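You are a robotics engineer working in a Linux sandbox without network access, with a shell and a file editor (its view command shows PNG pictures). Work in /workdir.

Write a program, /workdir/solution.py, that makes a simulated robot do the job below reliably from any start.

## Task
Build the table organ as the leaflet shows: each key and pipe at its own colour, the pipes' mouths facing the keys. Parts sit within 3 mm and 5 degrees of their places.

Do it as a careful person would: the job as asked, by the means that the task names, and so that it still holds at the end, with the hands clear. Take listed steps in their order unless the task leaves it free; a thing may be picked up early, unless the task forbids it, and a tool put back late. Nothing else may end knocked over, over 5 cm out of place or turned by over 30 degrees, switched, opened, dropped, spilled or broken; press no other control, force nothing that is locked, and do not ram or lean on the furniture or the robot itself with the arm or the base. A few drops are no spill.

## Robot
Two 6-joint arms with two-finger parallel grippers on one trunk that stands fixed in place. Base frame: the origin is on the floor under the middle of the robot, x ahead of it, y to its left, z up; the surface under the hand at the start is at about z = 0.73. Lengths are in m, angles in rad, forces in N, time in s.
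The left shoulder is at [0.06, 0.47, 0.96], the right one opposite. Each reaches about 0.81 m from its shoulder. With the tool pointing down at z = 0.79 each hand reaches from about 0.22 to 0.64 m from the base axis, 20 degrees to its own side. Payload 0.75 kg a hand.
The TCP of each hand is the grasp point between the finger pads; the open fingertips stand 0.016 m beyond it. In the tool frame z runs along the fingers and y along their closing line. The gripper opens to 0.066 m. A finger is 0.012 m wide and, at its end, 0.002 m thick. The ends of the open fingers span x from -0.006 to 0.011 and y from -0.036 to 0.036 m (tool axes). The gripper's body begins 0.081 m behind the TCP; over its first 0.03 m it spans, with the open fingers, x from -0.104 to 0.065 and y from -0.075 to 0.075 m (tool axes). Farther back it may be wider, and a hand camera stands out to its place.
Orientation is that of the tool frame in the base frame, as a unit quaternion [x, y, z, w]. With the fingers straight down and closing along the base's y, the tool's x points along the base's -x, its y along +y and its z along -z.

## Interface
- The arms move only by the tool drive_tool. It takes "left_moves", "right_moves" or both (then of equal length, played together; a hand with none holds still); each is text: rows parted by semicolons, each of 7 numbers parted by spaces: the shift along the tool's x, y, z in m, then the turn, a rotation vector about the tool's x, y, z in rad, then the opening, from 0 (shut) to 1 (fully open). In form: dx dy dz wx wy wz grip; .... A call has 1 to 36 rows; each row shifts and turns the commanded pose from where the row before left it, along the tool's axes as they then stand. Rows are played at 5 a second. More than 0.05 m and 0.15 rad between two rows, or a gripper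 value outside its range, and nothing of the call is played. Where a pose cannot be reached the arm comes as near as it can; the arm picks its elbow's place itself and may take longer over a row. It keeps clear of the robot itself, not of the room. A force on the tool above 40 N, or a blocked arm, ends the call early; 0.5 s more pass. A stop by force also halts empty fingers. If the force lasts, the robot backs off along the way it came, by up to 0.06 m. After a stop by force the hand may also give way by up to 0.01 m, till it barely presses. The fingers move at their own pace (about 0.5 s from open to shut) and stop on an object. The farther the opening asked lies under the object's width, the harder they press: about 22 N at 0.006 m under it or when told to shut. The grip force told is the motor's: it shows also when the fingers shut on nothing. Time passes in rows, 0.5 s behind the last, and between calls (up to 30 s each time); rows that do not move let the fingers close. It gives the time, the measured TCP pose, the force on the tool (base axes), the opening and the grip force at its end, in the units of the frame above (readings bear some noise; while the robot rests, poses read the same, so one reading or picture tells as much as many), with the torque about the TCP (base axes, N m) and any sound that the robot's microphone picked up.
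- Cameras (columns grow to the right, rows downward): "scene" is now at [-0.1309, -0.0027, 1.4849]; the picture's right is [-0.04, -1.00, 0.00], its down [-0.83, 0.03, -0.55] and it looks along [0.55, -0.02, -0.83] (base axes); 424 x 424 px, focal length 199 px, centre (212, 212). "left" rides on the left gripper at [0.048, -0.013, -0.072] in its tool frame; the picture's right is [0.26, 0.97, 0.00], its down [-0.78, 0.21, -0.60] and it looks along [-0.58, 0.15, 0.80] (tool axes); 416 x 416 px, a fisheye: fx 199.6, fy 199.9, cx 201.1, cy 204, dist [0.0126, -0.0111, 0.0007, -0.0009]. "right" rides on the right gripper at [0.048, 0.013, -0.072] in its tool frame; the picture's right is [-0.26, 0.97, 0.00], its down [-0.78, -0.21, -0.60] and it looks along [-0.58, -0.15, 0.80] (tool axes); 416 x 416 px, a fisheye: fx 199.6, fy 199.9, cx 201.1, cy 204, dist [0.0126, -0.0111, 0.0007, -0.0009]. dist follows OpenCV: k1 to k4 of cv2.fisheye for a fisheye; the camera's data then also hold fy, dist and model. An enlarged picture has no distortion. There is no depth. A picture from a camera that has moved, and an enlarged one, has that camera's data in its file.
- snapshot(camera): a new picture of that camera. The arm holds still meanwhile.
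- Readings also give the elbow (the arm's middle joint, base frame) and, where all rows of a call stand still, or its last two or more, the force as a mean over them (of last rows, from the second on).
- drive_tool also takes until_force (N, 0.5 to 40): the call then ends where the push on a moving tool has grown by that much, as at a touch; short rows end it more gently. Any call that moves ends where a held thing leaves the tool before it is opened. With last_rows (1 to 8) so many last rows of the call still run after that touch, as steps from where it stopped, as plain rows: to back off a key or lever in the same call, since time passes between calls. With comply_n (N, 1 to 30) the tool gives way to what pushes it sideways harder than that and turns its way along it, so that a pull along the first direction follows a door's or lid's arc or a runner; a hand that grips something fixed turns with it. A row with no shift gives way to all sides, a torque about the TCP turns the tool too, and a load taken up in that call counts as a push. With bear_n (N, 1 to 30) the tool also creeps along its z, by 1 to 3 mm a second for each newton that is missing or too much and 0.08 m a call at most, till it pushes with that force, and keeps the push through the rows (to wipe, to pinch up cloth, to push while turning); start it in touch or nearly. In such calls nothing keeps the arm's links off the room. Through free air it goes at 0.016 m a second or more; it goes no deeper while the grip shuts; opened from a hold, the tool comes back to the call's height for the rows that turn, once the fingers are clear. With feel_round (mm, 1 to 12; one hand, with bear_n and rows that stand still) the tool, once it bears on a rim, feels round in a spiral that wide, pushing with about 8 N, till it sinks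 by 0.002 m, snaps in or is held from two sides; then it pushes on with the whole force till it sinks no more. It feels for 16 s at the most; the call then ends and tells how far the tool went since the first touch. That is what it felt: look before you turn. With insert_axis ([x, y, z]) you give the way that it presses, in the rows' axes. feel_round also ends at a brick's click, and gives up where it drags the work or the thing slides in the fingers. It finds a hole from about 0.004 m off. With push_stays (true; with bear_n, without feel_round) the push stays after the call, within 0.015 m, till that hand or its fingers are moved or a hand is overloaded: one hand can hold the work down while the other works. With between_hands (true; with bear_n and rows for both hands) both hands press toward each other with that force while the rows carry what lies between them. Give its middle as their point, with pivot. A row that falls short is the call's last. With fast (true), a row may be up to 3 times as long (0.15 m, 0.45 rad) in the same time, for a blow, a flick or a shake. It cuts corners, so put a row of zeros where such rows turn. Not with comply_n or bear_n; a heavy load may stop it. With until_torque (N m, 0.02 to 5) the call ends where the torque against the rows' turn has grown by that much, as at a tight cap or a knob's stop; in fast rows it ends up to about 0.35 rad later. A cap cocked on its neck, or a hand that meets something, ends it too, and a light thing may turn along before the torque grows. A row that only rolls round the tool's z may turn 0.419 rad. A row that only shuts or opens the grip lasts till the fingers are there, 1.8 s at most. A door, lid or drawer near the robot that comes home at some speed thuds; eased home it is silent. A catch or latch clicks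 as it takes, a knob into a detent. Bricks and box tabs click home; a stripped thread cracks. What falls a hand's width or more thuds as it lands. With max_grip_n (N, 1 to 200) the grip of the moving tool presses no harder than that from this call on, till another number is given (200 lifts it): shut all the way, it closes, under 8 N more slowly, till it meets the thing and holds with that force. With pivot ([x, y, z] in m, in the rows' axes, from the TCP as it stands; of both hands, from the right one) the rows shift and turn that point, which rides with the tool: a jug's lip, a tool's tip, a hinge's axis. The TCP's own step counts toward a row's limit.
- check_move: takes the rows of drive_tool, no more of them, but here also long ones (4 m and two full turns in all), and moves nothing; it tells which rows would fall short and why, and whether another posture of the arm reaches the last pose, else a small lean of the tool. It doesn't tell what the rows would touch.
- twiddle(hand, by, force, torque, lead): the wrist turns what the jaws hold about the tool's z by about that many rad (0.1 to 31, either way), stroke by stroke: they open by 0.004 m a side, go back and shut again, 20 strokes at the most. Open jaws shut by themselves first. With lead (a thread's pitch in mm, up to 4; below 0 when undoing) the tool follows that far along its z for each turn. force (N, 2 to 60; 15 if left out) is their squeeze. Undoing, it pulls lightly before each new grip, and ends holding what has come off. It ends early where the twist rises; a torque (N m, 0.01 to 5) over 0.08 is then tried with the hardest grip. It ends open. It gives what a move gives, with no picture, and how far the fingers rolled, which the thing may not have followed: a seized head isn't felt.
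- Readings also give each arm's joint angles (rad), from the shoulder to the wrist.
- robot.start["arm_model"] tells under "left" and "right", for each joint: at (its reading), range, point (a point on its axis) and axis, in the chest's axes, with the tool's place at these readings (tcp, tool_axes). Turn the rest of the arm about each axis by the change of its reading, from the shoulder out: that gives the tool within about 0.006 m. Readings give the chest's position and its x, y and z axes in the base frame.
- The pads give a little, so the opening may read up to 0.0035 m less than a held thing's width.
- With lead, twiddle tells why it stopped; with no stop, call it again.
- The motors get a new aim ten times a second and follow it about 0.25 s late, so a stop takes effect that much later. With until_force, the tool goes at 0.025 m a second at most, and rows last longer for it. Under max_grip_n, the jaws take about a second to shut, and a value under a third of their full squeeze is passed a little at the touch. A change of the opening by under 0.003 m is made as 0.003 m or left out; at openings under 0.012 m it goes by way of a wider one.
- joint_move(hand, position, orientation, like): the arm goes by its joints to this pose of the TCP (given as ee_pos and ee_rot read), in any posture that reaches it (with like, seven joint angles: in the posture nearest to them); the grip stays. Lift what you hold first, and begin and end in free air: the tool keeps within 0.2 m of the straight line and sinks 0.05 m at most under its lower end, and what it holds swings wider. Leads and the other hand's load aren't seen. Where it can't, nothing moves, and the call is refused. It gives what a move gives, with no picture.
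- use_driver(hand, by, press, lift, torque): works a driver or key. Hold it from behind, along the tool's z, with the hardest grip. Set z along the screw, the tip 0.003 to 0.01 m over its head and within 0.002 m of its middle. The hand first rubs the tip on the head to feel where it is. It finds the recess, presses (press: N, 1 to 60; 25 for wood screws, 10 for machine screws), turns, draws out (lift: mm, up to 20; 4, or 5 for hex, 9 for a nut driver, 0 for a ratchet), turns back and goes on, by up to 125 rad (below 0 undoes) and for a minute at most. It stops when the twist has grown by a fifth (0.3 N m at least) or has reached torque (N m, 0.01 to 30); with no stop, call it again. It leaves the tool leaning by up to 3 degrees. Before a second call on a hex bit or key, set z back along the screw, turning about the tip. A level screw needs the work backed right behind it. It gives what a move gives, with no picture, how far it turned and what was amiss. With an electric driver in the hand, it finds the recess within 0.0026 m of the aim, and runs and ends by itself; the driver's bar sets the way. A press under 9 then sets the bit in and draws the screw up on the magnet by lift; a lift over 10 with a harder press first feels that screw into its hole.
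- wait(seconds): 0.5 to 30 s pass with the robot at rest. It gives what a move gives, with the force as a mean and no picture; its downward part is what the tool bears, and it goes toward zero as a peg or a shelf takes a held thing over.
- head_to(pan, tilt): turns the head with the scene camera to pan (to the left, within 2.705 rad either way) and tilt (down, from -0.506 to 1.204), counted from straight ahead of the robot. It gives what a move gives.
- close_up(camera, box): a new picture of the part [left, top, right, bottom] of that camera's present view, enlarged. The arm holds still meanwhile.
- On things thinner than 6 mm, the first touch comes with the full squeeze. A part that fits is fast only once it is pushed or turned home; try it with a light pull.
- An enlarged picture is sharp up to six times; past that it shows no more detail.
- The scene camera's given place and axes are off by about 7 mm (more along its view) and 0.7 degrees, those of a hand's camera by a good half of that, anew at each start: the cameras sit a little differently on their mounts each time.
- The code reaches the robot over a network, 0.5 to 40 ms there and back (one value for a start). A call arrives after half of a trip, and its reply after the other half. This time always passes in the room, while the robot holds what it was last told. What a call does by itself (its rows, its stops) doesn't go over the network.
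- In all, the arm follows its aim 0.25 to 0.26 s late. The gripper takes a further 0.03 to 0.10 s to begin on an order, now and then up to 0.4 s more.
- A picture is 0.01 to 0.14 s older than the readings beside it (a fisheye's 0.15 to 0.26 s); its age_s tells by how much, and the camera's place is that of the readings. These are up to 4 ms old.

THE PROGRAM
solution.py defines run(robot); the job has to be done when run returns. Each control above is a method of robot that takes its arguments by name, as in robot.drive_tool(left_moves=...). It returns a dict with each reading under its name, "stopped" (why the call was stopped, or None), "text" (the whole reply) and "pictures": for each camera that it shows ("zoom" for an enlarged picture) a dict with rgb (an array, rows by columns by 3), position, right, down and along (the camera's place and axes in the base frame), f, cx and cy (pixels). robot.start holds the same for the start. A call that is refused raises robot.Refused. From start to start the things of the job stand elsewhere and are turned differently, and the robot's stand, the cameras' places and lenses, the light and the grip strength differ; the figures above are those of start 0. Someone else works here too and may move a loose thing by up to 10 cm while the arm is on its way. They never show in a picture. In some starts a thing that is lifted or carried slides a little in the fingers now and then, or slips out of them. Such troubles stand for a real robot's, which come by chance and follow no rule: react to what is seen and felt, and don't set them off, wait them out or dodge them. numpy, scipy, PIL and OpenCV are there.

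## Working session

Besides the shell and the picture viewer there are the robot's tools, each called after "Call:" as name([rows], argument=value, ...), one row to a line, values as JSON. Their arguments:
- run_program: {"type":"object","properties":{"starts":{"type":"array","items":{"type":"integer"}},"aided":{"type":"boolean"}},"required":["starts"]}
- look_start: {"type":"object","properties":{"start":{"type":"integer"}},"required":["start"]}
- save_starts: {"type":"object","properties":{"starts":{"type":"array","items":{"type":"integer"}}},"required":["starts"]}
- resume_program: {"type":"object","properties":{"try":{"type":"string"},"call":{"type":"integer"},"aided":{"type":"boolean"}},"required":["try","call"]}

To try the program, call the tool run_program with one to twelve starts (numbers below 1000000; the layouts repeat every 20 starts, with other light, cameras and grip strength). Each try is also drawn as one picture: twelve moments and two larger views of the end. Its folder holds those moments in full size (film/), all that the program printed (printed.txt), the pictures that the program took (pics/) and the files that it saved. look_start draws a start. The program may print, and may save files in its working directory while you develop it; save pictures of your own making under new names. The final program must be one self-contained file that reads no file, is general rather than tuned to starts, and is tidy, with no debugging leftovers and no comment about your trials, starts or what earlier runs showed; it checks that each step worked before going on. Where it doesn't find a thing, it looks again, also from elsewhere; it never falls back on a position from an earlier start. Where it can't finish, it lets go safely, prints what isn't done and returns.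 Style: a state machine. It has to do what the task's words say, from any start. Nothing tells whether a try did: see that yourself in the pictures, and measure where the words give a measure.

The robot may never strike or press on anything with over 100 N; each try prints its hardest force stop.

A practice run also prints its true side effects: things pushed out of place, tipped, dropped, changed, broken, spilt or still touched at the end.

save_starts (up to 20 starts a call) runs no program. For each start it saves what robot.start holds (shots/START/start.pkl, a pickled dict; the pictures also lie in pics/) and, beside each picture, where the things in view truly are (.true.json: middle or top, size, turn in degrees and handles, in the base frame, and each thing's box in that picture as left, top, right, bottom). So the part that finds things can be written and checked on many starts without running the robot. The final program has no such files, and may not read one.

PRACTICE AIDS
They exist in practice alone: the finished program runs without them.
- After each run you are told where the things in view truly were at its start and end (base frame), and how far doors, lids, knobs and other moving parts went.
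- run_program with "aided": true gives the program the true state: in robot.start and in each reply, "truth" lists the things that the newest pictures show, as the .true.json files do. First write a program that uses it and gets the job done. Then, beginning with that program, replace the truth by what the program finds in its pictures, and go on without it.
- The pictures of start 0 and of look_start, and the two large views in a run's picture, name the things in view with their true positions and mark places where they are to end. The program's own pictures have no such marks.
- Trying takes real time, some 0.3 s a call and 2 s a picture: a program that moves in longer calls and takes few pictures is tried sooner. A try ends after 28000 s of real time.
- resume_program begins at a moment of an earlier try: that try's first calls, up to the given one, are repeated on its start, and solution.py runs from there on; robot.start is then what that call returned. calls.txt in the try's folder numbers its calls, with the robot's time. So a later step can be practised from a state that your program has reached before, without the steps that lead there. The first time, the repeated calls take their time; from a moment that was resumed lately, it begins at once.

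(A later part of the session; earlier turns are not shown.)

```bash
cd /workdir && cat parts/20_parts.py parts/25_things.py
```

```text
# ---------------------------------------------------------------- the parts

PIXEL_ORIGIN = 0.5
FISHEYE_RIM = 1.02
HAND_SHADOW = ((0.06, 0.115), (0.85, 0.0))
EDGE_STEP = 1.0 * MM
EDGE_NOISE = 0.5
EDGE_RUN = 45

# Colour in percent of the table's white; its range in the two colour ratios, in shade and in glare.
VIVID = (0.13, 0.18, 0.55, 0.25)
PAINTS = {
    "red": ((85, 29, 27), VIVID), "orange": ((103, 57, 24), VIVID), "yellow": ((99, 86, 26), VIVID),
    "green": ((38, 74, 34), VIVID), "teal": ((22, 66, 68), (0.2, 0.16, 0.55, 0.25)),
    "blue": ((26, 43, 83), VIVID), "purple": ((55, 34, 75), VIVID), "pink": ((100, 62, 80), VIVID),
    "ivory": ((108, 106, 102), (0.07, 0.1, 0.55, 0.25)),
    "teak": ((66, 42, 30), (0.14, 0.18, 0.45, 0.3)),
    "pine": ((90, 76, 51), (0.08, 0.12, 0.5, 0.3)),
    "oak": ((68, 53, 37), (0.07, 0.1, 0.35, 0.2)),
    "grey": ((85, 85, 85), (0.06, 0.1, 0.4, 0.12)),
    "black": ((22, 22, 23), (0.2, 0.18, 1.0, 0.5)),
    "hole": ((24, 13, 7), (0.5, 0.6, 1.5, 0.6)),
    "dark": ((22, 21, 20), (1.5, 1.5, 1.5, 0.6)),
    "bore": ((48, 39, 23), (0.15, 0.25, 0.9, 0.35)),
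}
PAINT = {name: i for i, name in enumerate(PAINTS)}
BLACK = PAINT["black"]
COLOURS = list(PAINTS)[:8]


class Shape:
    """A part's solid boxes and its edges, each with the two faces that meet in it. Built in mm."""

    def __init__(self):
        self.rows, self.boxes = [], Boxes()

    def edge(self, a, b, faces, smooth=False):
        """faces: for each side its normal, its direction away from the edge, and its paint."""
        a, b = np.array(a) * MM, np.array(b) * MM
        length = np.linalg.norm(b - a)
        for rank, s in enumerate(np.arange(1.2 * MM, length - 1.1 * MM, EDGE_STEP)):
            self.rows.append((a + (b - a) * s / length, (b - a) / length, rank, faces, smooth))

    def solid(self, lo, hi):
        self.boxes += Boxes.of((np.array(lo) * MM, np.array(hi) * MM))

    def block(self, lo, hi, paint, omit=(), **face_paints):
        """A box with its edges; omit names faces (as "+z") whose edges don't show."""
        self.solid(lo, hi)
        ends = np.array([lo, hi], float)
        for k in range(3):
            i, j = (k + 1) % 3, (k + 2) % 3
            for si, sj in ((0, 0), (0, 1), (1, 0), (1, 1)):
                names = ["-+"[si] + "xyz"[i], "-+"[sj] + "xyz"[j]]
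                if set(names) & set(omit):
                    continue
                a, b = ends.copy()
                a[i] = b[i] = ends[si, i]
                a[j] = b[j] = ends[sj, j]
                ni, nj = np.eye(3)[i] * (2 * si - 1), np.eye(3)[j] * (2 * sj - 1)
                paints = [face_paints.get(FACE_NAMES[n], paint) for n in names]
                self.edge(a, b, ((ni, -nj, paints[0]), (nj, -ni, paints[1])))

    def seam(self, a, b, normal, toward, paint, other):
        """The border between two paints on one face; paint lies toward the given direction."""
        self.edge(a, b, ((normal, toward, paint), (normal, -toward, other)))

    def patch(self, centre, u, v, paint, ground):
        """A rectangle with the half sides u and v on a face whose normal is u x v."""
        centre, u, v = np.array([centre, u, v], float)
        normal = np.cross(u, v) / np.linalg.norm(np.cross(u, v))
        for out, side in ((u, v), (-u, v), (v, u), (-v, u)):
            self.seam(centre + out - side, centre + out + side, normal, -out / np.linalg.norm(out), paint, ground)

    def ring(self, centre, diameter, paint, ground, through=False):
        """A round hole in an upper face. What shows through an open one is unknown."""
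        count = max(12, int(np.pi * diameter * MM / EDGE_STEP))
        for rank in range(count):
            out = Rz(2 * np.pi * rank / count) @ X
            inside = (-Z, -out, paint) if through else (Z, -out, paint)
            point = (np.array(centre) + out * diameter / 2) * MM
            self.rows.append((point, np.cross(Z, out), rank, ((Z, out, ground), inside), False))

    def rod(self, diameter, bottom, top, paint):
        """A round rod along z, which shows only by its outline."""
        for a in np.arange(12) * 30 * DEG:
            out, n1, n2 = (Rz(a + d) @ X for d in (0, -15 * DEG, 15 * DEG))
            faces = ((n1, np.cross(n1, Z), paint), (n2, np.cross(Z, n2), paint))
            self.edge(out * diameter / 2 + bottom * Z, out * diameter / 2 + top * Z, faces, smooth=True)

    def done(self):
        self.points, self.tangents, self.ranks, self.smooth = (np.array([r[k] for r in self.rows]) for k in (0, 1, 2, 4))
        self.normals, self.inward = (np.array([[f[k] for f in r[3]] for r in self.rows]) for k in range(2))
        self.paints = np.array([[PAINT[f[2]] for f in r[3]] for r in self.rows])
        return self

    def joined(self, other, T, edges):
        """This shape with the solids, and perhaps the edges, of another one at T."""
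        both = copy(self)
        both.boxes = self.boxes + other.boxes.moved(T)
        if edges:
            added = {"points": apply(T, other.points), "ranks": other.ranks, "smooth": other.smooth, "paints": other.paints}
            added.update({name: getattr(other, name) @ T[:3, :3].T for name in ("tangents", "normals", "inward")})
            for name, values in added.items():
                setattr(both, name, np.concatenate([getattr(self, name), values]))
        return both


FACE_NAMES = {"-x": "left", "+x": "right", "-y": "front", "+y": "back", "-z": "under", "+z": "top"}
NOTE_X = (np.arange(8) - 3.5) * 36
SEMITONES = np.array([0, 2, 4, 5, 7, 9, 11, 12])
PIPE_HEIGHTS = 54 + 156 * 2 ** (-SEMITONES / 12)
PIPE_WIDTHS = 26 - 0.8 * np.arange(8)
CHEST_HEIGHT = 66
KEY_Y, RAIL_Y, RACK_Y, SLOT_X = -40, -8, 56, 158
STAND_HOLES = np.array(list(product((-87, -29, 29, 87), (-36.5, 36.5), (6,)))) * MM
ORGAN = np.array([(x, y, z) for x in (-175, 175) for y in (-85, 85) for z in (-CHEST_HEIGHT, 205)]) * MM


def chest_shape():
    """The origin is the middle of the top; the keys lie toward -y and red toward -x."""
    s = Shape()
    s.block((-175, -85, -10), (175, 85, 0), "teak", omit=("-z",))
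    s.block((-174.4, -84.5, -32), (174.4, 84.5, -10), "teak", omit=("-z", "+z"))
    s.block((-174.4, -84, -64), (174.4, 84, -54), "teak", omit=("+z",))
    s.solid((-170, -80, -54), (170, 80, -32))
    for x, colour in zip(NOTE_X, COLOURS):
        s.ring((x, RACK_Y, 0), 10.4, "hole", "teak")
        for side in (-1, 1):
            s.seam((x + 13.15 * side, -84.7, -31), (x + 13.15 * side, -84.7, -15), -Y, -side * X, colour, "teak")
    for x in (-SLOT_X, SLOT_X):
        for y in (RAIL_Y, RACK_Y):
            s.patch((x, y, 0), 6.4 * X, 16.4 * Y, "hole", "teak")
    return s.done()


def stand_shape():
    s = Shape()
    s.block((-115, -62, 0), (115, 62, 38), "oak")
    return s.done()


def key_shape(colour):
    """The origin is the middle of the underside; the ivory lies toward -y."""
    s = Shape()
    s.block((-10, -44, 0), (10, 44, 14), colour, omit=("+z",))
    s.block((-10, -44.8, 14), (10, -10, 16), "ivory", omit=("-z", "+y"), left=colour, right=colour, front=colour)
    s.seam((-10, -10, 16), (10, -10, 16), Z, -Y, "ivory", colour)
    for side in (-1, 1):
        s.edge((10 * side, -10, 14), (10 * side, 44, 14), ((Z, -side * X, colour), (side * X, -Z, colour)))
    s.edge((-10, 44, 14), (10, 44, 14), ((Z, -Y, colour), (Y, -Z, colour)))
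    for y in (2, 32):
        s.ring((0, y, 14), 5.7, "dark", colour)
    return s.done()


def bridge_shape(paint, legs, height, hole=0, rounding=0.0):
    """The rail or the rack: a bar along x on two feet. The origin lies midway between their soles."""
    s = Shape()
    s.block(np.array([-164, -16, legs]) + rounding, np.array([164, 16, height]) - rounding, paint)
    for x in (-SLOT_X, SLOT_X):
        s.block((x - 6, -16, 0.5), (x + 6, 16, legs), "teak", omit=("+z",))
    for x in NOTE_X if hole else ():
        s.ring((x, 0, height), hole, paint, paint, through=True)
    return s.done()


def pipe_shape(colour, width, height):
    """The origin is the tip of the foot; the mouth faces -y."""
    s, w = Shape(), width / 2
    s.block((-w, -w, 46), (w, w, height), "pine")
    s.block((-w + 0.3, -w - 3, 47), (w - 0.3, -w, 65), colour, omit=("+y",))
    s.patch((0, 0, height), (w - 3) * X, (w - 3) * Y, "bore", "pine")
    for z, toward in ((height - 18, Z), (height - 4, -Z)):
        s.seam((-w, -w, z), (w, -w, z), -Y, toward, colour, "pine")
    s.rod(14.8, 18, 46, "teak")
    s.rod(10, 1.5, 10.5, "teak")
    s.solid((-3.4, -3.4, 0), (3.4, 3.4, 18))
    s.solid((-5, -5, 18), (5, 5, 46))
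    return s.done()


def finger_outline(opening):
    """The fingers' straight edges that their own camera sees, in the tool frame."""
    s, facing = Shape(), np.array([0.6, 0, -0.8])
    for side in (-1, 1):
        tip, corner, root, outer, flank = (
            np.array([(8.75, 0, 16.2), (-0.95, 0, 16.2), (-24.13, 6.47, -48), (8.6, 2.85, 16.2), (14.94, 15.19, -14)])
            + Y * opening / MM / 2) * (1, side, 1)
        for a, b, inward in ((tip, corner, side * Y), (corner, root, side * Y), (outer, flank, -side * Y - Z)):
            s.edge(a, b, ((facing, inward, "black"), (-facing, inward, "black")))
    return s.done()
class Grasp:
    """A tool pose in a part's frame, the part's width between the fingers, and how awkward the hold is.

    A grasp that leans off the part's faces holds it askew, somewhere between itself and the grasp square.
    """

    def __init__(self, T, width, cost=0.0):
        self.T, self.width, self.cost, self.square = T, width, cost, self

    @property
    def leans(self):
        return self.square is not self


def grasps_on(spots, axis, width, approach, tilts, leans=()):
    """Grasps that close along an axis, or lean off it, with the fingertips as deep as the spots (mm, with a cost)."""
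    found = []
    for (spot, cost), tilt, closing in product(spots, tilts, (axis, -axis)):
        for lean in (0, *leans):
            turn = Rotation.from_rotvec(np.cross(axis, approach) * lean * DEG) * Rotation.from_rotvec(axis * tilt * DEG)
            y, z = turn.apply([closing, approach])
            R = np.column_stack([np.cross(y, z), y, z])
            corner = 5.2 * abs(np.sin(tilt * DEG)) + 0.3 * width * abs(np.sin(lean * DEG))
            T = pose(R, (spot - corner * approach) * MM - R @ FINGERTIP)
            found.append(Grasp(T, width * MM, cost + (tilt / 70) ** 2 + abs(lean) / 8))
            if lean:
                found[-1].square = found[-2].square
    return found


class Rest:
    """A way to rest, and the patch of paint (at mark, in mm) by which the thing is then found."""

    def __init__(self, R, height, paint, mark, axis=None, length=0):
        self.T, self.paint, self.mark = pose(R, Z * height * MM), paint, np.array(mark) * MM
        self.axis, self.length = axis, length * MM


class Thing:
    """Something on the table. T is its pose in the base frame, or None while that isn't known.

    rests are the ways in which it is laid out, falls those in which it may land. Once it has been
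    lost from sight after being handled, it is unsure which of its look-alike turns, the twins, it has.
    """

    def __init__(self, name, shape, rests, falls=()):
        self.name, self.shape, self.rests, self.falls = name, shape, rests, list(falls)
        self.surface = shape.boxes.surface(0.015)
        self.T, self.handled, self.unsure, self.twins = None, False, False, []

    def boxes(self):
        return Boxes() if self.T is None else self.shape.boxes.moved(self.T)


class Part(Thing):
    """A thing with a home (in the chest's frame), which its feet enter straight down over depth.

    seat is its pose on the chest once it is built in. spare grasps serve when it has fallen over.
    core is a point midway between each pair of faces that the fingers may grip.
    """

    def __init__(self, kind, name, shape, rests, falls, home, depth, feet, grasps, spare, core, turns=()):
        super().__init__(name, shape, rests, falls)
        self.core = np.array(core) * MM
        self.twins = [pose(R, self.core - R @ self.core) for R in turns]
        self.kind, self.depth, self.feet, self.grasps, self.spare = kind, depth * MM, np.array(feet) * MM, grasps, spare
        self.square = [g for g in grasps if not g.leans]
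        self.homes = [flat(*np.array(home) * MM, yaw) for yaw in ((0, np.pi) if kind == "bridge" else (0,))]
        self.seat = None

    def home_near(self, D):
        return min(self.homes, key=lambda home: apart(home, D)[1])

    def locks(self, other):
        """Whether this part, once seated, keeps another from being lifted out."""
        return self.name == "key rail" and other.kind == "key" or self.kind == "pipe" and other.name == "pipe rack"

    def squared(self, T):
        """The tool pose T on this part as the flat pads make it: square to two faces, with the part in their middle."""
        line, tip = max((X, Y, Z, -X, -Y, -Z), key=lambda axis: axis @ T[:3, 1]), apply(T, FINGERTIP)
        R = Rotation.align_vectors([line], [T[:3, 1]])[0].as_matrix() @ T[:3, :3]
        return pose(R, tip + line * (line @ (self.core - tip)) - R @ FINGERTIP)


def make_chest():
    return Thing("chest", chest_shape(), [Rest(np.eye(3), CHEST_HEIGHT, "teak", (0, 0, -8), X, 360)])


def wall_grasps():
    """Grasps of the chest by the wall between a slot and the end beside it."""
    spots = [((side * (SLOT_X + 11.7), y, -7), 0) for side in (-1, 1) for y in (RAIL_Y, RACK_Y)]
    return grasps_on(spots, X, 10.6, -Z, (0, -15, 15, -30, 30))


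def make_stand():
    return Thing("pipe stand", stand_shape(), [Rest(np.eye(3), 0, "oak", (0, 0, 30), X, 230)])


def make_key(i):
    colour, tilts, along = COLOURS[i], (0, -12, 12, -24, 24, -34, 34, -44, 44), (-32, -14, 10, 32)
    grasps = grasps_on([((0, y, 4.5), abs(y) / 200) for y in along], X, 20, -Z, tilts, (-12, 12))
    spare = grasps_on([((0, y, 11), 0) for y in along], X, 20, Z, tilts[:7])
    for side in (-1, 1):
        spare += grasps_on([((-5 * side, y, 7), 0) for y in (-28, 10, 32)], Z, 15, -side * X, tilts[:7])
    rests = [Rest(np.eye(3), 0, colour, (0, y, 11), Y, length) for y, length in ((17, 55), (8, 80))]
    falls = [Rest(Ry(side * 90 * DEG), 10, colour, (-6 * side, 0, 7), Y, 88) for side in (-1, 1)]
    falls.append(Rest(Ry(np.pi), 15.5, colour, (0, 0, 3), Y, 88))
    return Part("key", colour + " key", key_shape(colour), rests, falls, (NOTE_X[i], KEY_Y, 0), 12,
                [(0, 2, 0), (0, 32, 0)], grasps, spare, (0, 0, 7.3), (Rx(np.pi), Ry(np.pi), Rz(np.pi)))


def make_bridge(name, paint, legs, height, y, **finish):
    tilts, along = (0, -15, 15, -30, 30, -42, 42, -52, 52), (0, -36, 36, -72, 72)
    grasps = grasps_on([((x, 0, legs - 4), (x / 80) ** 2) for x in along], Y, 32, -Z, tilts, (-12, 12))
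    spare = grasps_on([((x, 0, height - 2.5), (x / 80) ** 2) for x in along], Y, 32, Z, tilts[:5])
    for side in (-1, 1):
        spots = [((x, -4 * side, (legs + height) / 2), (x / 80) ** 2) for x in along]
        spare += grasps_on(spots, Z, height - legs, -side * Y, tilts[:5])
    rests = [Rest(np.eye(3), 0, paint, (0, 0, height - 2), X, 328)]
    falls = [Rest(Rx(side * 90 * DEG), 16, paint, (0, 6 * side, height - 4), X, 328) for side in (-1, 1)]
    falls.append(Rest(Rx(np.pi), height, paint, (0, 0, legs + 2), X, 304))
    return Part("bridge", name, bridge_shape(paint, legs, height, **finish), rests, falls, (0, y, -10), 10,
                [-SLOT_X * X, SLOT_X * X], grasps, spare, (0, 0, (legs + height) / 2))


def make_pipe(i):
    colour, width, height = COLOURS[i], PIPE_WIDTHS[i], PIPE_HEIGHTS[i]
    tilts = (0, -20, 20, -35, 35, -50, 50, -65, 65, -80, 80)
    spots = [((0, 0, height - d), d / 200) for d in (20, 40, 62)]
    grasps = grasps_on(spots, X, width, -Z, tilts) + grasps_on(spots, Y, width, -Z, tilts)
    for side in (-1, 1):
        shallow = [((0, -4.5 * side, height - d), 0.3) for d in (20, 40)]
        grasps += grasps_on(shallow, X, width, -Z, side * np.array([50, 65, 80]))
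    spare = []
    for axis, approach in ((X, Y), (X, -Y), (Y, X), (Y, -X)):
        spots = [(z * Z + (width / 2 - 6) * approach, 0) for z in (75, height / 2 + 23, height - 20)]
        spare += grasps_on(spots, axis, width, approach, tilts[:5])
    rests = [Rest(np.eye(3), 6, colour, (0, -width / 2, height - 11), None, width)]
    falls = [Rest(Rx(90 * DEG) @ Rz(k * 90 * DEG), width / 2, "pine", (0, 0, height / 2 + 23), Z, height - 46) for k in range(4)]
    return Part("pipe", colour + " pipe", pipe_shape(colour, width, height), rests, falls, (NOTE_X[i], RACK_Y, -10), 40,
                [(0, 0, 0), (0, 0, 30)], grasps, spare, (0, 0, 0), [Rz(k * 90 * DEG) for k in (1, 2, 3)])


def make_parts():
    """All parts, in the leaflet's order."""
    rail = make_bridge("key rail", "black", 27, 37, RAIL_Y, rounding=0.45)
    rack = make_bridge("pipe rack", "pine", 32, 40, RACK_Y, hole=15.8)
    return [make_key(i) for i in range(8)] + [rail, rack] + [make_pipe(i) for i in range(8)]
```

```bash
cd /workdir && cat parts/70_skills.py parts/80_job.py
```

```text
# ---------------------------------------------------------------- skills

CALIBRATION_VIEWS = 4
ALIGNED = {"key": 0.8 * MM, "bridge": 0.6 * MM, "pipe": 0.9 * MM}
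MOST_STEPS = 10
EMPTY_GRIP = 0.006
CAUGHT = {"key": 0.004, "bridge": 0.004, "pipe": 0.008}
SEATED = {"key": spread((0.6, 0.6, 0.3), (0.2, 0.3, 1.2)), "bridge": spread((0.5, 0.5, 0.3), (0.2, 0.05, 0.15)),
          "pipe": spread(0.4, (0.7, 0.7, 4))}
STUCK = {"key": spread((3, 3, 6), (8, 3, 6)), "bridge": spread((3, 3, 6), (0.2, 1.5, 1)), "pipe": spread((2, 2, 12), (2, 2, 15))}
MOST_OFF, MOST_TURNED = 2.5 * MM, 4 * DEG


def in_place(part, D):
    """Whether a part at D in the chest's frame is in its place."""
    home, points = part.home_near(D), np.vstack([part.feet, part.surface.mean(0)])
    return np.linalg.norm(apply(D, points) - apply(home, points), axis=1).max() < MOST_OFF and apart(home, D)[1] < MOST_TURNED


class Worker:
    """What the robot can do, each step checked by its cameras and readings."""

    def __init__(self, robot):
        self.robot = robot
        self.scene = Scene(robot)
        self.planner = Planner(self.scene)
        self.trying = None

    def shun(self):
        """Makes the grasp that was being tried less attractive, so that in time another one is chosen."""
        if self.trying:
            self.trying.cost += 1.5
        self.trying = None

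    def travel(self, arm, goal):
        arm.follow(self.planner.route(arm, goal))

    def park(self, arm):
        goal = posture_for(arm.side, [pose(DOWN, np.array(PARKING) * (1, -SIDES[arm.side], 1))])[1][0]
        if np.abs(arm.q - goal).max() > 0.15:
            self.travel(arm, goal)

    def calibrate(self):
        """Finds the hand cameras' mounts, the joints' offsets and the head camera's error from views of the chest."""
        scene, chest, sights = self.scene, self.scene.chest, []
        _, before = scene.sight_chest()
        for arm in scene.arms:
            pictures = [self.robot.start["pictures"][arm.side]]
            for q in self.planner.calibration_postures(arm):
                if sum(sight[0] is arm for sight in sights) == CALIBRATION_VIEWS:
                    break
                self.travel(arm, q)
                view = scene.hand_view(arm)
                view.cov = spread(9, 2.8)
                pictures.append(view.picture)
                fit = scene.measure(view, chest, ON_TABLE, least=0.65)
                if fit:
                    sights.append((arm, arm.read, inv(view.T) @ fit.T, fit.cov))
                    scene.fit_offsets(sights)
            scene.fit_mount(arm, pictures)
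            self.park(arm)
        view, fit = scene.sight_chest()
        if apart(before.T, fit.T)[0] > 0.004 or any(sum(s[0] is arm for s in sights) < 2 for arm in scene.arms):
            raise Trouble("the chest has moved or wasn't seen well enough")
        scene.fit_offsets(sights, (view.read, inv(view.T) @ fit.T, fit.cov))

    def look_around(self):
        """Searches with the hands' cameras for what the head's hasn't found."""
        scene = self.scene
        spots = [(x, y, TABLE) for x in (0.33, 0.56) for y in (-0.4, -0.13, 0.13, 0.4)]
        if scene.stand.T is not None and any(p.T is None and p.kind == "pipe" for p in scene.parts):
            spots = [apply(scene.stand.T, (x, 0, 0.1)) for x in (0, -0.06, 0.06)] + spots
        for spot in np.array(spots):
            arm = min(scene.arms, key=lambda a: np.linalg.norm(spot - shoulder_of(a.side)))
            q = self.planner.viewpoint(arm, spot, 40 if spot[2] > TABLE else 15, 0.25)
            if q is not None and scene.missing():
                self.park(scene.other(arm))
                self.travel(arm, q)
                scene.search(scene.hand_view(arm))

    def close_on(self, hold, part, cov):
        """From the stand-off, steers the fingers round a thing by sight and grips it. Gives the tool's pose on it."""
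        arm, scene, grasp = hold.arm, self.scene, hold.grasp.T
        way = None
        for distance in (0.016, 0.0, 0.0, 0.0):
            view = scene.hand_view(arm)
            grasp = inv(scene.identify(view, part, cov)) @ grasp
            fit = scene.measure(view, part, cov)
            if not fit:
                raise Trouble(f"the {part.name} isn't where it was")
            scene.put(part, fit.T)
            goal = part.T @ grasp
            off = inv(arm.T) @ goal
            if way is not None and np.abs(apply(off, FINGERTIP) - FINGERTIP).max() < 1.6 * MM:
                break
            if np.abs(off[:2, 3]).max() > 0.03 or apart(arm.T, goal)[1] > 15 * DEG:
                raise Trouble(f"the {part.name} has moved")
            way = arm.way_along(goal, goal[:3, 2]) if way is None else way
            arm.approach(backed(goal, distance), goal[:3, 2], way)
        before = inv(part.T) @ arm.T
        arm.grip(0)
        if not -4 * MM < arm.width - hold.grasp.width < 3.5 * MM:
            arm.grip(hold.grasp.width + hold.gap)
            raise Trouble(f"the fingers missed the {part.name}")
        return before

    def take(self, hold, part, cov):
        hold.arm.grasp = self.close_on(hold, part, cov)
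        hold.arm.part, hold.arm.planned = part, hold.grasp

    def check_hold(self, arm, view=None):
        """Measures how the part sits in the hand."""
        scene, part, view = self.scene, arm.part, view or self.scene.hand_view(arm)
        if arm.width < EMPTY_GRIP:
            raise Trouble(f"the {part.name} has left the hand")
        arm.grasp = part.squared(arm.grasp)
        part.T, best = arm.T @ inv(arm.grasp), None
        scene.identify(view, part, carried(IN_HAND, inv(arm.grasp)), in_hand=True)
        for cov in (IN_HAND, SLIPPED):
            fit = scene.measure(view, part, carried(cov, inv(arm.grasp)), in_hand=True)
            best = fit if fit and (not best or fit.score > 1.15 * best.score) else best
            if best and best.share > 0.85:
                break
        if not best:
            raise Trouble(f"the {part.name} isn't in the hand as it should be")
        part.T, arm.grasp = best.T, inv(best.T) @ arm.T
        return best

    def reach_for(self, hold):
        arm, self.trying = hold.arm, hold.grasp
        self.park(self.scene.other(arm))
        self.travel(arm, hold.qs[1])
        arm.grip(hold.grasp.width + hold.gap)

    def pick(self, hold, part):
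        arm, part.handled = hold.arm, True
        self.reach_for(hold)
        self.take(hold, part, upright(ON_TABLE, part.T))
        arm.glide(raised(arm.T, lift_for(part)), pace=0.007)
        self.check_hold(arm)

    def let_go(self, hold):
        arm = hold.arm
        arm.part = None
        arm.grip(arm.width + hold.gap)
        arm.glide(backed(arm.T, hold.stand_off), pace=0.01)

    def pull_chest(self, start, end):
        """Slides the chest over the table."""
        arm, chest = start.arm, self.scene.chest
        self.reach_for(start)
        grasp = self.close_on(start, chest, ON_TABLE)
        arm.glide(end.T @ inv(start.T) @ arm.T, pace=0.004)
        self.scene.put(chest, levelled(arm.T @ inv(grasp), TABLE + CHEST_HEIGHT * MM))
        self.let_go(end)

    def hand_over(self, giving, taking):
        giver, taker, part, self.trying = giving.arm, taking.arm, giving.arm.part, taking.grasp
        self.travel(giver, giving.qs[0])
        self.check_hold(giver)
        taker.grip(taking.grasp.width + taking.gap)
        self.travel(taker, taker.solve(backed(part.T @ taking.grasp.T, taking.stand_off), taking.qs[1]))
        self.take(taking, part, spread(3, 2))
        self.let_go(giving)
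        self.check_hold(taker)
        self.park(giver)

    def sight_over_chest(self, arm):
        """The held part's pose in the chest's frame, from the hand's camera and the head's."""
        scene, part, chest = self.scene, arm.part, self.scene.chest
        above, far = scene.sight_chest(apply(part.T, part.surface))
        scene.put(chest, levelled(far.T, TABLE + CHEST_HEIGHT * MM))
        scene.identify(above, part, HAND_ERROR)
        view = scene.hand_view(arm)
        held, near = self.check_hold(arm, view), scene.measure(view, chest, JUST_SEEN)
        D = inv(near.T if near else chest.T) @ held.T
        cov = held.cov + FIT_FLOOR + (carried(near.cov, D) if near else carried(HAND_ERROR, inv(view.T) @ held.T))
        unseen = np.linalg.inv(held.info + np.linalg.inv(carried(SLIPPED, inv(arm.grasp))))
        second = scene.measure(above, part, 2 * cov + unseen + spread(0.7, 0.2), far.T @ D, in_hand=True)
        if second and second.surprise < 30:
            info = widened(second.info, carried(far.cov, D) + FIT_FLOOR)
            xi = np.linalg.solve(np.linalg.inv(cov) + info, info @ to_twist(inv(far.T @ D) @ second.T))
            D, part.T = D @ from_twist(xi), part.T @ from_twist(held.cov @ np.linalg.solve(cov, xi))
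            arm.grasp = inv(part.T) @ arm.T
        return D

    def place(self, hold):
        """Lines the held part up over its place, sets it in and lets go."""
        arm, part, chest, self.trying = hold.arm, hold.arm.part, self.scene.chest, hold.arm.planned
        home = inv(chest.T) @ hold.T

        def tool_for(D, height):
            return part.T @ inv(D) @ raised(home, height) @ arm.grasp

        self.park(self.scene.other(arm))
        self.travel(arm, hold.qs[2])
        way = arm.way_along(raised(hold.T @ arm.grasp, part.depth), -Z)
        for step in range(MOST_STEPS):
            D = self.sight_over_chest(arm)
            if apart(home, D)[1] > 25 * DEG:
                raise Trouble(f"the {part.name} is held the wrong way round")
            miss = apply(D, part.feet) - apply(home, part.feet)
            aligned = np.abs(miss[:, :2]).max() < ALIGNED[part.kind] * (1 + step / MOST_STEPS)
            if step and aligned and miss[:, 2].max() < part.depth + 0.008:
                break
            arm.approach(tool_for(D, part.depth + (0.005 if step else 0.009)), -Z, way)
        else:
            raise Trouble(f"the {part.name} can't be lined up")
        arm.glide(tool_for(D, -0.002), pace=0.003, way=way)
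        D = self.sight_over_chest(arm)
        if (apply(D, part.feet) - apply(home, part.feet))[:, 2].max() > CAUGHT[part.kind]:
            raise Trouble(f"the {part.name} doesn't go in")
        self.let_go(hold)
        part.T = chest.T @ D

    def set_down(self, arm, keep_clear):
        """Puts the held part on a free spot of the table."""
        part = arm.part
        self.park(self.scene.other(arm))
        hold = self.planner.free_spot(arm, part, Grasp(arm.grasp, arm.width), keep_clear)
        if not hold:
            raise Trouble(f"there is no room to put the {part.name} down")
        self.travel(arm, hold.qs[2])
        arm.step(hold.qs[2])
        arm.glide(raised(hold.T, -0.002) @ arm.grasp, pace=0.005)
        self.let_go(hold)
        part.T = hold.T

    def let_down(self, arm):
        """Lowers the held part onto whatever is under it and lets go."""
        obstacles, points, drop = self.scene.obstacles(arm, arm.part), arm.points(), 0.0
        while obstacles.clearance(apply(raised(arm.T, -drop), points)) > 0.003 and arm.nearby(raised(arm.T, -drop - 0.003), arm.q):
            drop += 0.003
        arm.glide(raised(arm.T, -drop), pace=0.005)
        arm.part = None
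        self.withdraw(arm)

    def withdraw(self, arm):
        """Takes a hand clear of whatever it is near: straight up with a load, else straight back."""
        if self.scene.obstacles(arm, arm.part).clearance(apply(arm.T, arm.points())) > 0.025:
            return
        if not arm.part:
            arm.grip(max(arm.opening, arm.width + RELEASE_GAPS[-1]))
        goals = [raised(arm.T, share * (arm.part.depth + 0.012)) if arm.part else backed(arm.T, share * 0.04) for share in (1, 0.6, 0.3)]
        for goal in [goal for goal in goals if arm.nearby(goal, arm.q)][:1]:
            arm.glide(goal, pace=0.005)

    def near_view(self, part):
        """A picture of a part from the nearer hand's camera."""
        target = apply(part.T, part.surface).mean(0)
        for arm in sorted(self.scene.arms, key=lambda a: np.linalg.norm(target - shoulder_of(a.side))):
            q = self.planner.viewpoint(arm, target, 25, 0.2)
            if q is not None:
                self.park(self.scene.other(arm))
                self.travel(arm, q)
                return self.scene.hand_view(arm)
        raise Trouble(f"no hand's camera gets to the {part.name}")

    def find_on_chest(self, view, part):
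        """The pose in the chest's frame of a part that was set into its place, if the view shows it there or stuck near it."""
        scene = self.scene
        base = scene.measure(view, scene.chest, ON_TABLE)
        if not base:
            return None
        scene.identify(view, part, ON_TABLE)
        home = part.home_near(inv(scene.chest.T) @ part.T)
        if apart(scene.chest.T @ home, part.T)[1] > 45 * DEG:
            return inv(scene.chest.T) @ part.T
        seated, stuck = (scene.measure(view, part, cov[part.kind] + carried(base.cov, home), base.T @ home, 0.6, in_hand=True)
                         for cov in (SEATED, STUCK))
        fit = seated if seated and (not stuck or stuck.score < 1.25 * seated.score) else stuck
        return inv(base.T) @ fit.T if fit else None
# ---------------------------------------------------------------- the job

MOST_SETBACKS = 8
MOST_PULLS = 4
MOST_STATES = 1000
LEAFLET_STEPS = (4, 8, 9, 10, 14, 18)


class Job:
    """The state machine. Each state does one step and returns the next state, or None at the end."""

    def __init__(self, robot):
        self.robot, self.worker = robot, Worker(robot)
        self.scene, self.planner = self.worker.scene, self.worker.planner
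        self.part = self.placer = None
        self.lane, self.sought, self.inspected, self.pulls = Boxes(), set(), 0, 0
        self.setbacks = {part: 0 for part in self.scene.parts + [None]}

    @property
    def arm(self):
        """The arm that holds a part, or None."""
        return next((arm for arm in self.scene.arms if arm.part), None)

    def run(self):
        state = self.begin
        for _ in range(MOST_STATES):
            try:
                state = state()
            except (Trouble, self.robot.Refused, ValueError) as trouble:
                self.count(trouble)
                state = self.regain if isinstance(trouble, Astray) else self.recover
            if state is None or self.setbacks[None] >= MOST_SETBACKS:
                break
        self.leave()

    def count(self, trouble):
        """Books a setback on the part at hand, or on the whole job once that part has been given up."""
        print(f"Setback: {trouble}.")
        if self.setbacks[self.part] > MOST_SETBACKS:
            self.part = None
        self.setbacks[self.part] += 1
        self.worker.shun()

    def open(self, thing):
        """Whether a thing hasn't been given up."""
        return self.setbacks.get(thing, 0) < MOST_SETBACKS

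    def begin(self):
        self.scene.aim_head()
        return self.survey

    def survey(self):
        """Finds everything with the head's camera, the hands out of its way."""
        scene = self.scene
        for arm in scene.arms:
            self.worker.park(arm)
        view = scene.overview()
        scene.check(view)
        scene.search(view)
        if scene.chest.T is None:
            self.worker.look_around()
        if scene.chest.T is None:
            raise Trouble("the chest isn't to be seen")
        scene.mark_clutter(view)
        if not scene.calibrated:
            return self.calibrate
        if self.arm:
            return self.carry
        return self.look_around if any(thing is self.part or thing not in self.sought for thing in scene.missing()) else self.arrange

    def calibrate(self):
        self.worker.calibrate()
        for thing in self.scene.loose()[1:]:
            thing.T = None
        return self.survey

    def look_around(self):
        self.sought = set(self.scene.missing())
        self.worker.look_around()
        return self.arrange

    def arrange(self):
        """Pulls the chest nearer if a place on it is out of reach, after laying aside what is in its way."""
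        chest, self.lane = self.scene.chest, Boxes()
        slots_free = not any(part.kind == "bridge" for part in self.scene.riders(chest))
        pull = slots_free and self.pulls < MOST_PULLS and not self.planner.within_reach(chest.T) and self.planner.pull()
        if not pull or self.setbacks[None] > MOST_SETBACKS / 2:
            return self.choose
        self.part = None
        self.lane = sum((chest.shape.boxes.moved(between(pull[0].T, pull[1].T, t)) for t in (0.3, 0.6, 1.0)), Boxes())
        for blocker in self.planner.lying_in(self.lane):
            return self.clear_away(blocker)
        self.pulls += 1
        self.worker.pull_chest(*pull)
        return self.survey

    def clear_away(self, blocker):
        self.worker.pick(self.planner.aside_hold(blocker, self.lane), blocker)
        return self.lay_aside

    def choose(self):
        """Takes up the next part in the leaflet's order. Each finished step of the leaflet is inspected first."""
        parts, self.worker.trying = self.scene.parts, None
        self.part = next((p for p in parts if p.seat is None and self.open(p)), None)
        step = np.searchsorted(LEAFLET_STEPS, parts.index(self.part) if self.part else len(parts), side="right")
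        if step > self.inspected:
            return self.inspect
        self.inspected = step
        if self.part and self.part.T is None:
            raise Trouble(f"the {self.part.name} isn't to be seen")
        return self.part and self.fetch

    def fetch(self):
        scene = self.scene
        known = len(scene.missing())
        scene.check(scene.overview())
        if len(scene.missing()) > known:
            return self.survey
        blocker = self.planner.blocker(self.part)
        if blocker:
            self.lane = self.part.boxes().grown(0.04)
            return self.clear_away(blocker)
        self.worker.pick(self.planner.first_hold(self.part), self.part)
        return self.carry

    def carry(self):
        """Sets the held part in its place, or passes it to the hand that can."""
        arm = self.arm
        if arm.part is not self.part or not self.open(self.part) or arm.planned.leans:
            return self.lay_aside
        plan = self.planner.next_holds(arm)
        if not plan:
            self.count(f"the {self.part.name} can't be taken to its place as it is held")
            return self.lay_aside
        if len(plan) == 2:
            self.worker.hand_over(*plan)
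            return self.carry
        self.placer = arm
        self.worker.place(plan[0])
        return self.verify

    def verify(self):
        """Checks that the part that was let go sits in its place."""
        scene, part, arm = self.scene, self.part, self.placer
        D = self.worker.find_on_chest(scene.hand_view(arm), part)
        if D is None or not in_place(part, D) or part.unsure:
            self.worker.park(arm)
            D = self.worker.find_on_chest(scene.head_view(apply(scene.chest.T, ORGAN)), part)
        self.record(part, D)
        return self.choose

    def record(self, part, D):
        part.T = None if D is None else self.scene.chest.T @ D
        part.seat = D if D is not None and in_place(part, D) else None
        if part.seat is None:
            raise Trouble(f"the {part.name} doesn't sit right")

    def recover(self):
        """After a setback: goes on with what is still in a hand, else looks at the table anew."""
        self.regain()
        return self.carry if self.arm else self.survey

    def regain(self):
        """Takes the hands clear, and looks at the table anew."""
        for arm in sorted(self.scene.arms, key=lambda a: a.part is not None):
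            arm.settle()
            if arm.part and arm.width < EMPTY_GRIP:
                arm.part.T = arm.part = None
            self.worker.withdraw(arm)
        return self.survey

    def lay_aside(self):
        """Puts down a part that is in the way, is held askew or won't go into its place."""
        self.worker.set_down(self.arm, self.lane)
        return self.survey

    def inspect(self):
        """Looks the organ over with the hands clear. A part that has come out of its place is taken up again."""
        scene, worker = self.scene, self.worker
        for arm in scene.arms:
            worker.park(arm)
        view = scene.head_view(apply(scene.chest.T, ORGAN))
        seated = [part for part in scene.parts if part.seat is not None]
        free = [part for part in seated if self.open(part) and not any(other.locks(part) for other in seated)]
        doubtful = [part for part in free if scene.in_sight(view, part)
                    and ((D := worker.find_on_chest(view, part)) is None or not in_place(part, D))]
        for self.part in doubtful:
            self.record(self.part, worker.find_on_chest(worker.near_view(self.part), self.part))
        self.inspected += 1
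        return self.choose

    def leave(self):
        """Frees the hands as gently as may be, takes them clear and tells what isn't done."""
        for arm in self.scene.arms:
            try:
                if arm.part:
                    self.worker.let_down(arm)
                self.worker.park(arm)
            except (Trouble, self.robot.Refused) as trouble:
                print(f"Setback: {trouble}.")
        undone = [part.name for part in self.scene.parts if part.seat is None]
        print("Not in place: " + ", ".join(undone) + "." if undone else "The organ is built.")


def run(robot):
    Job(robot).run()
```

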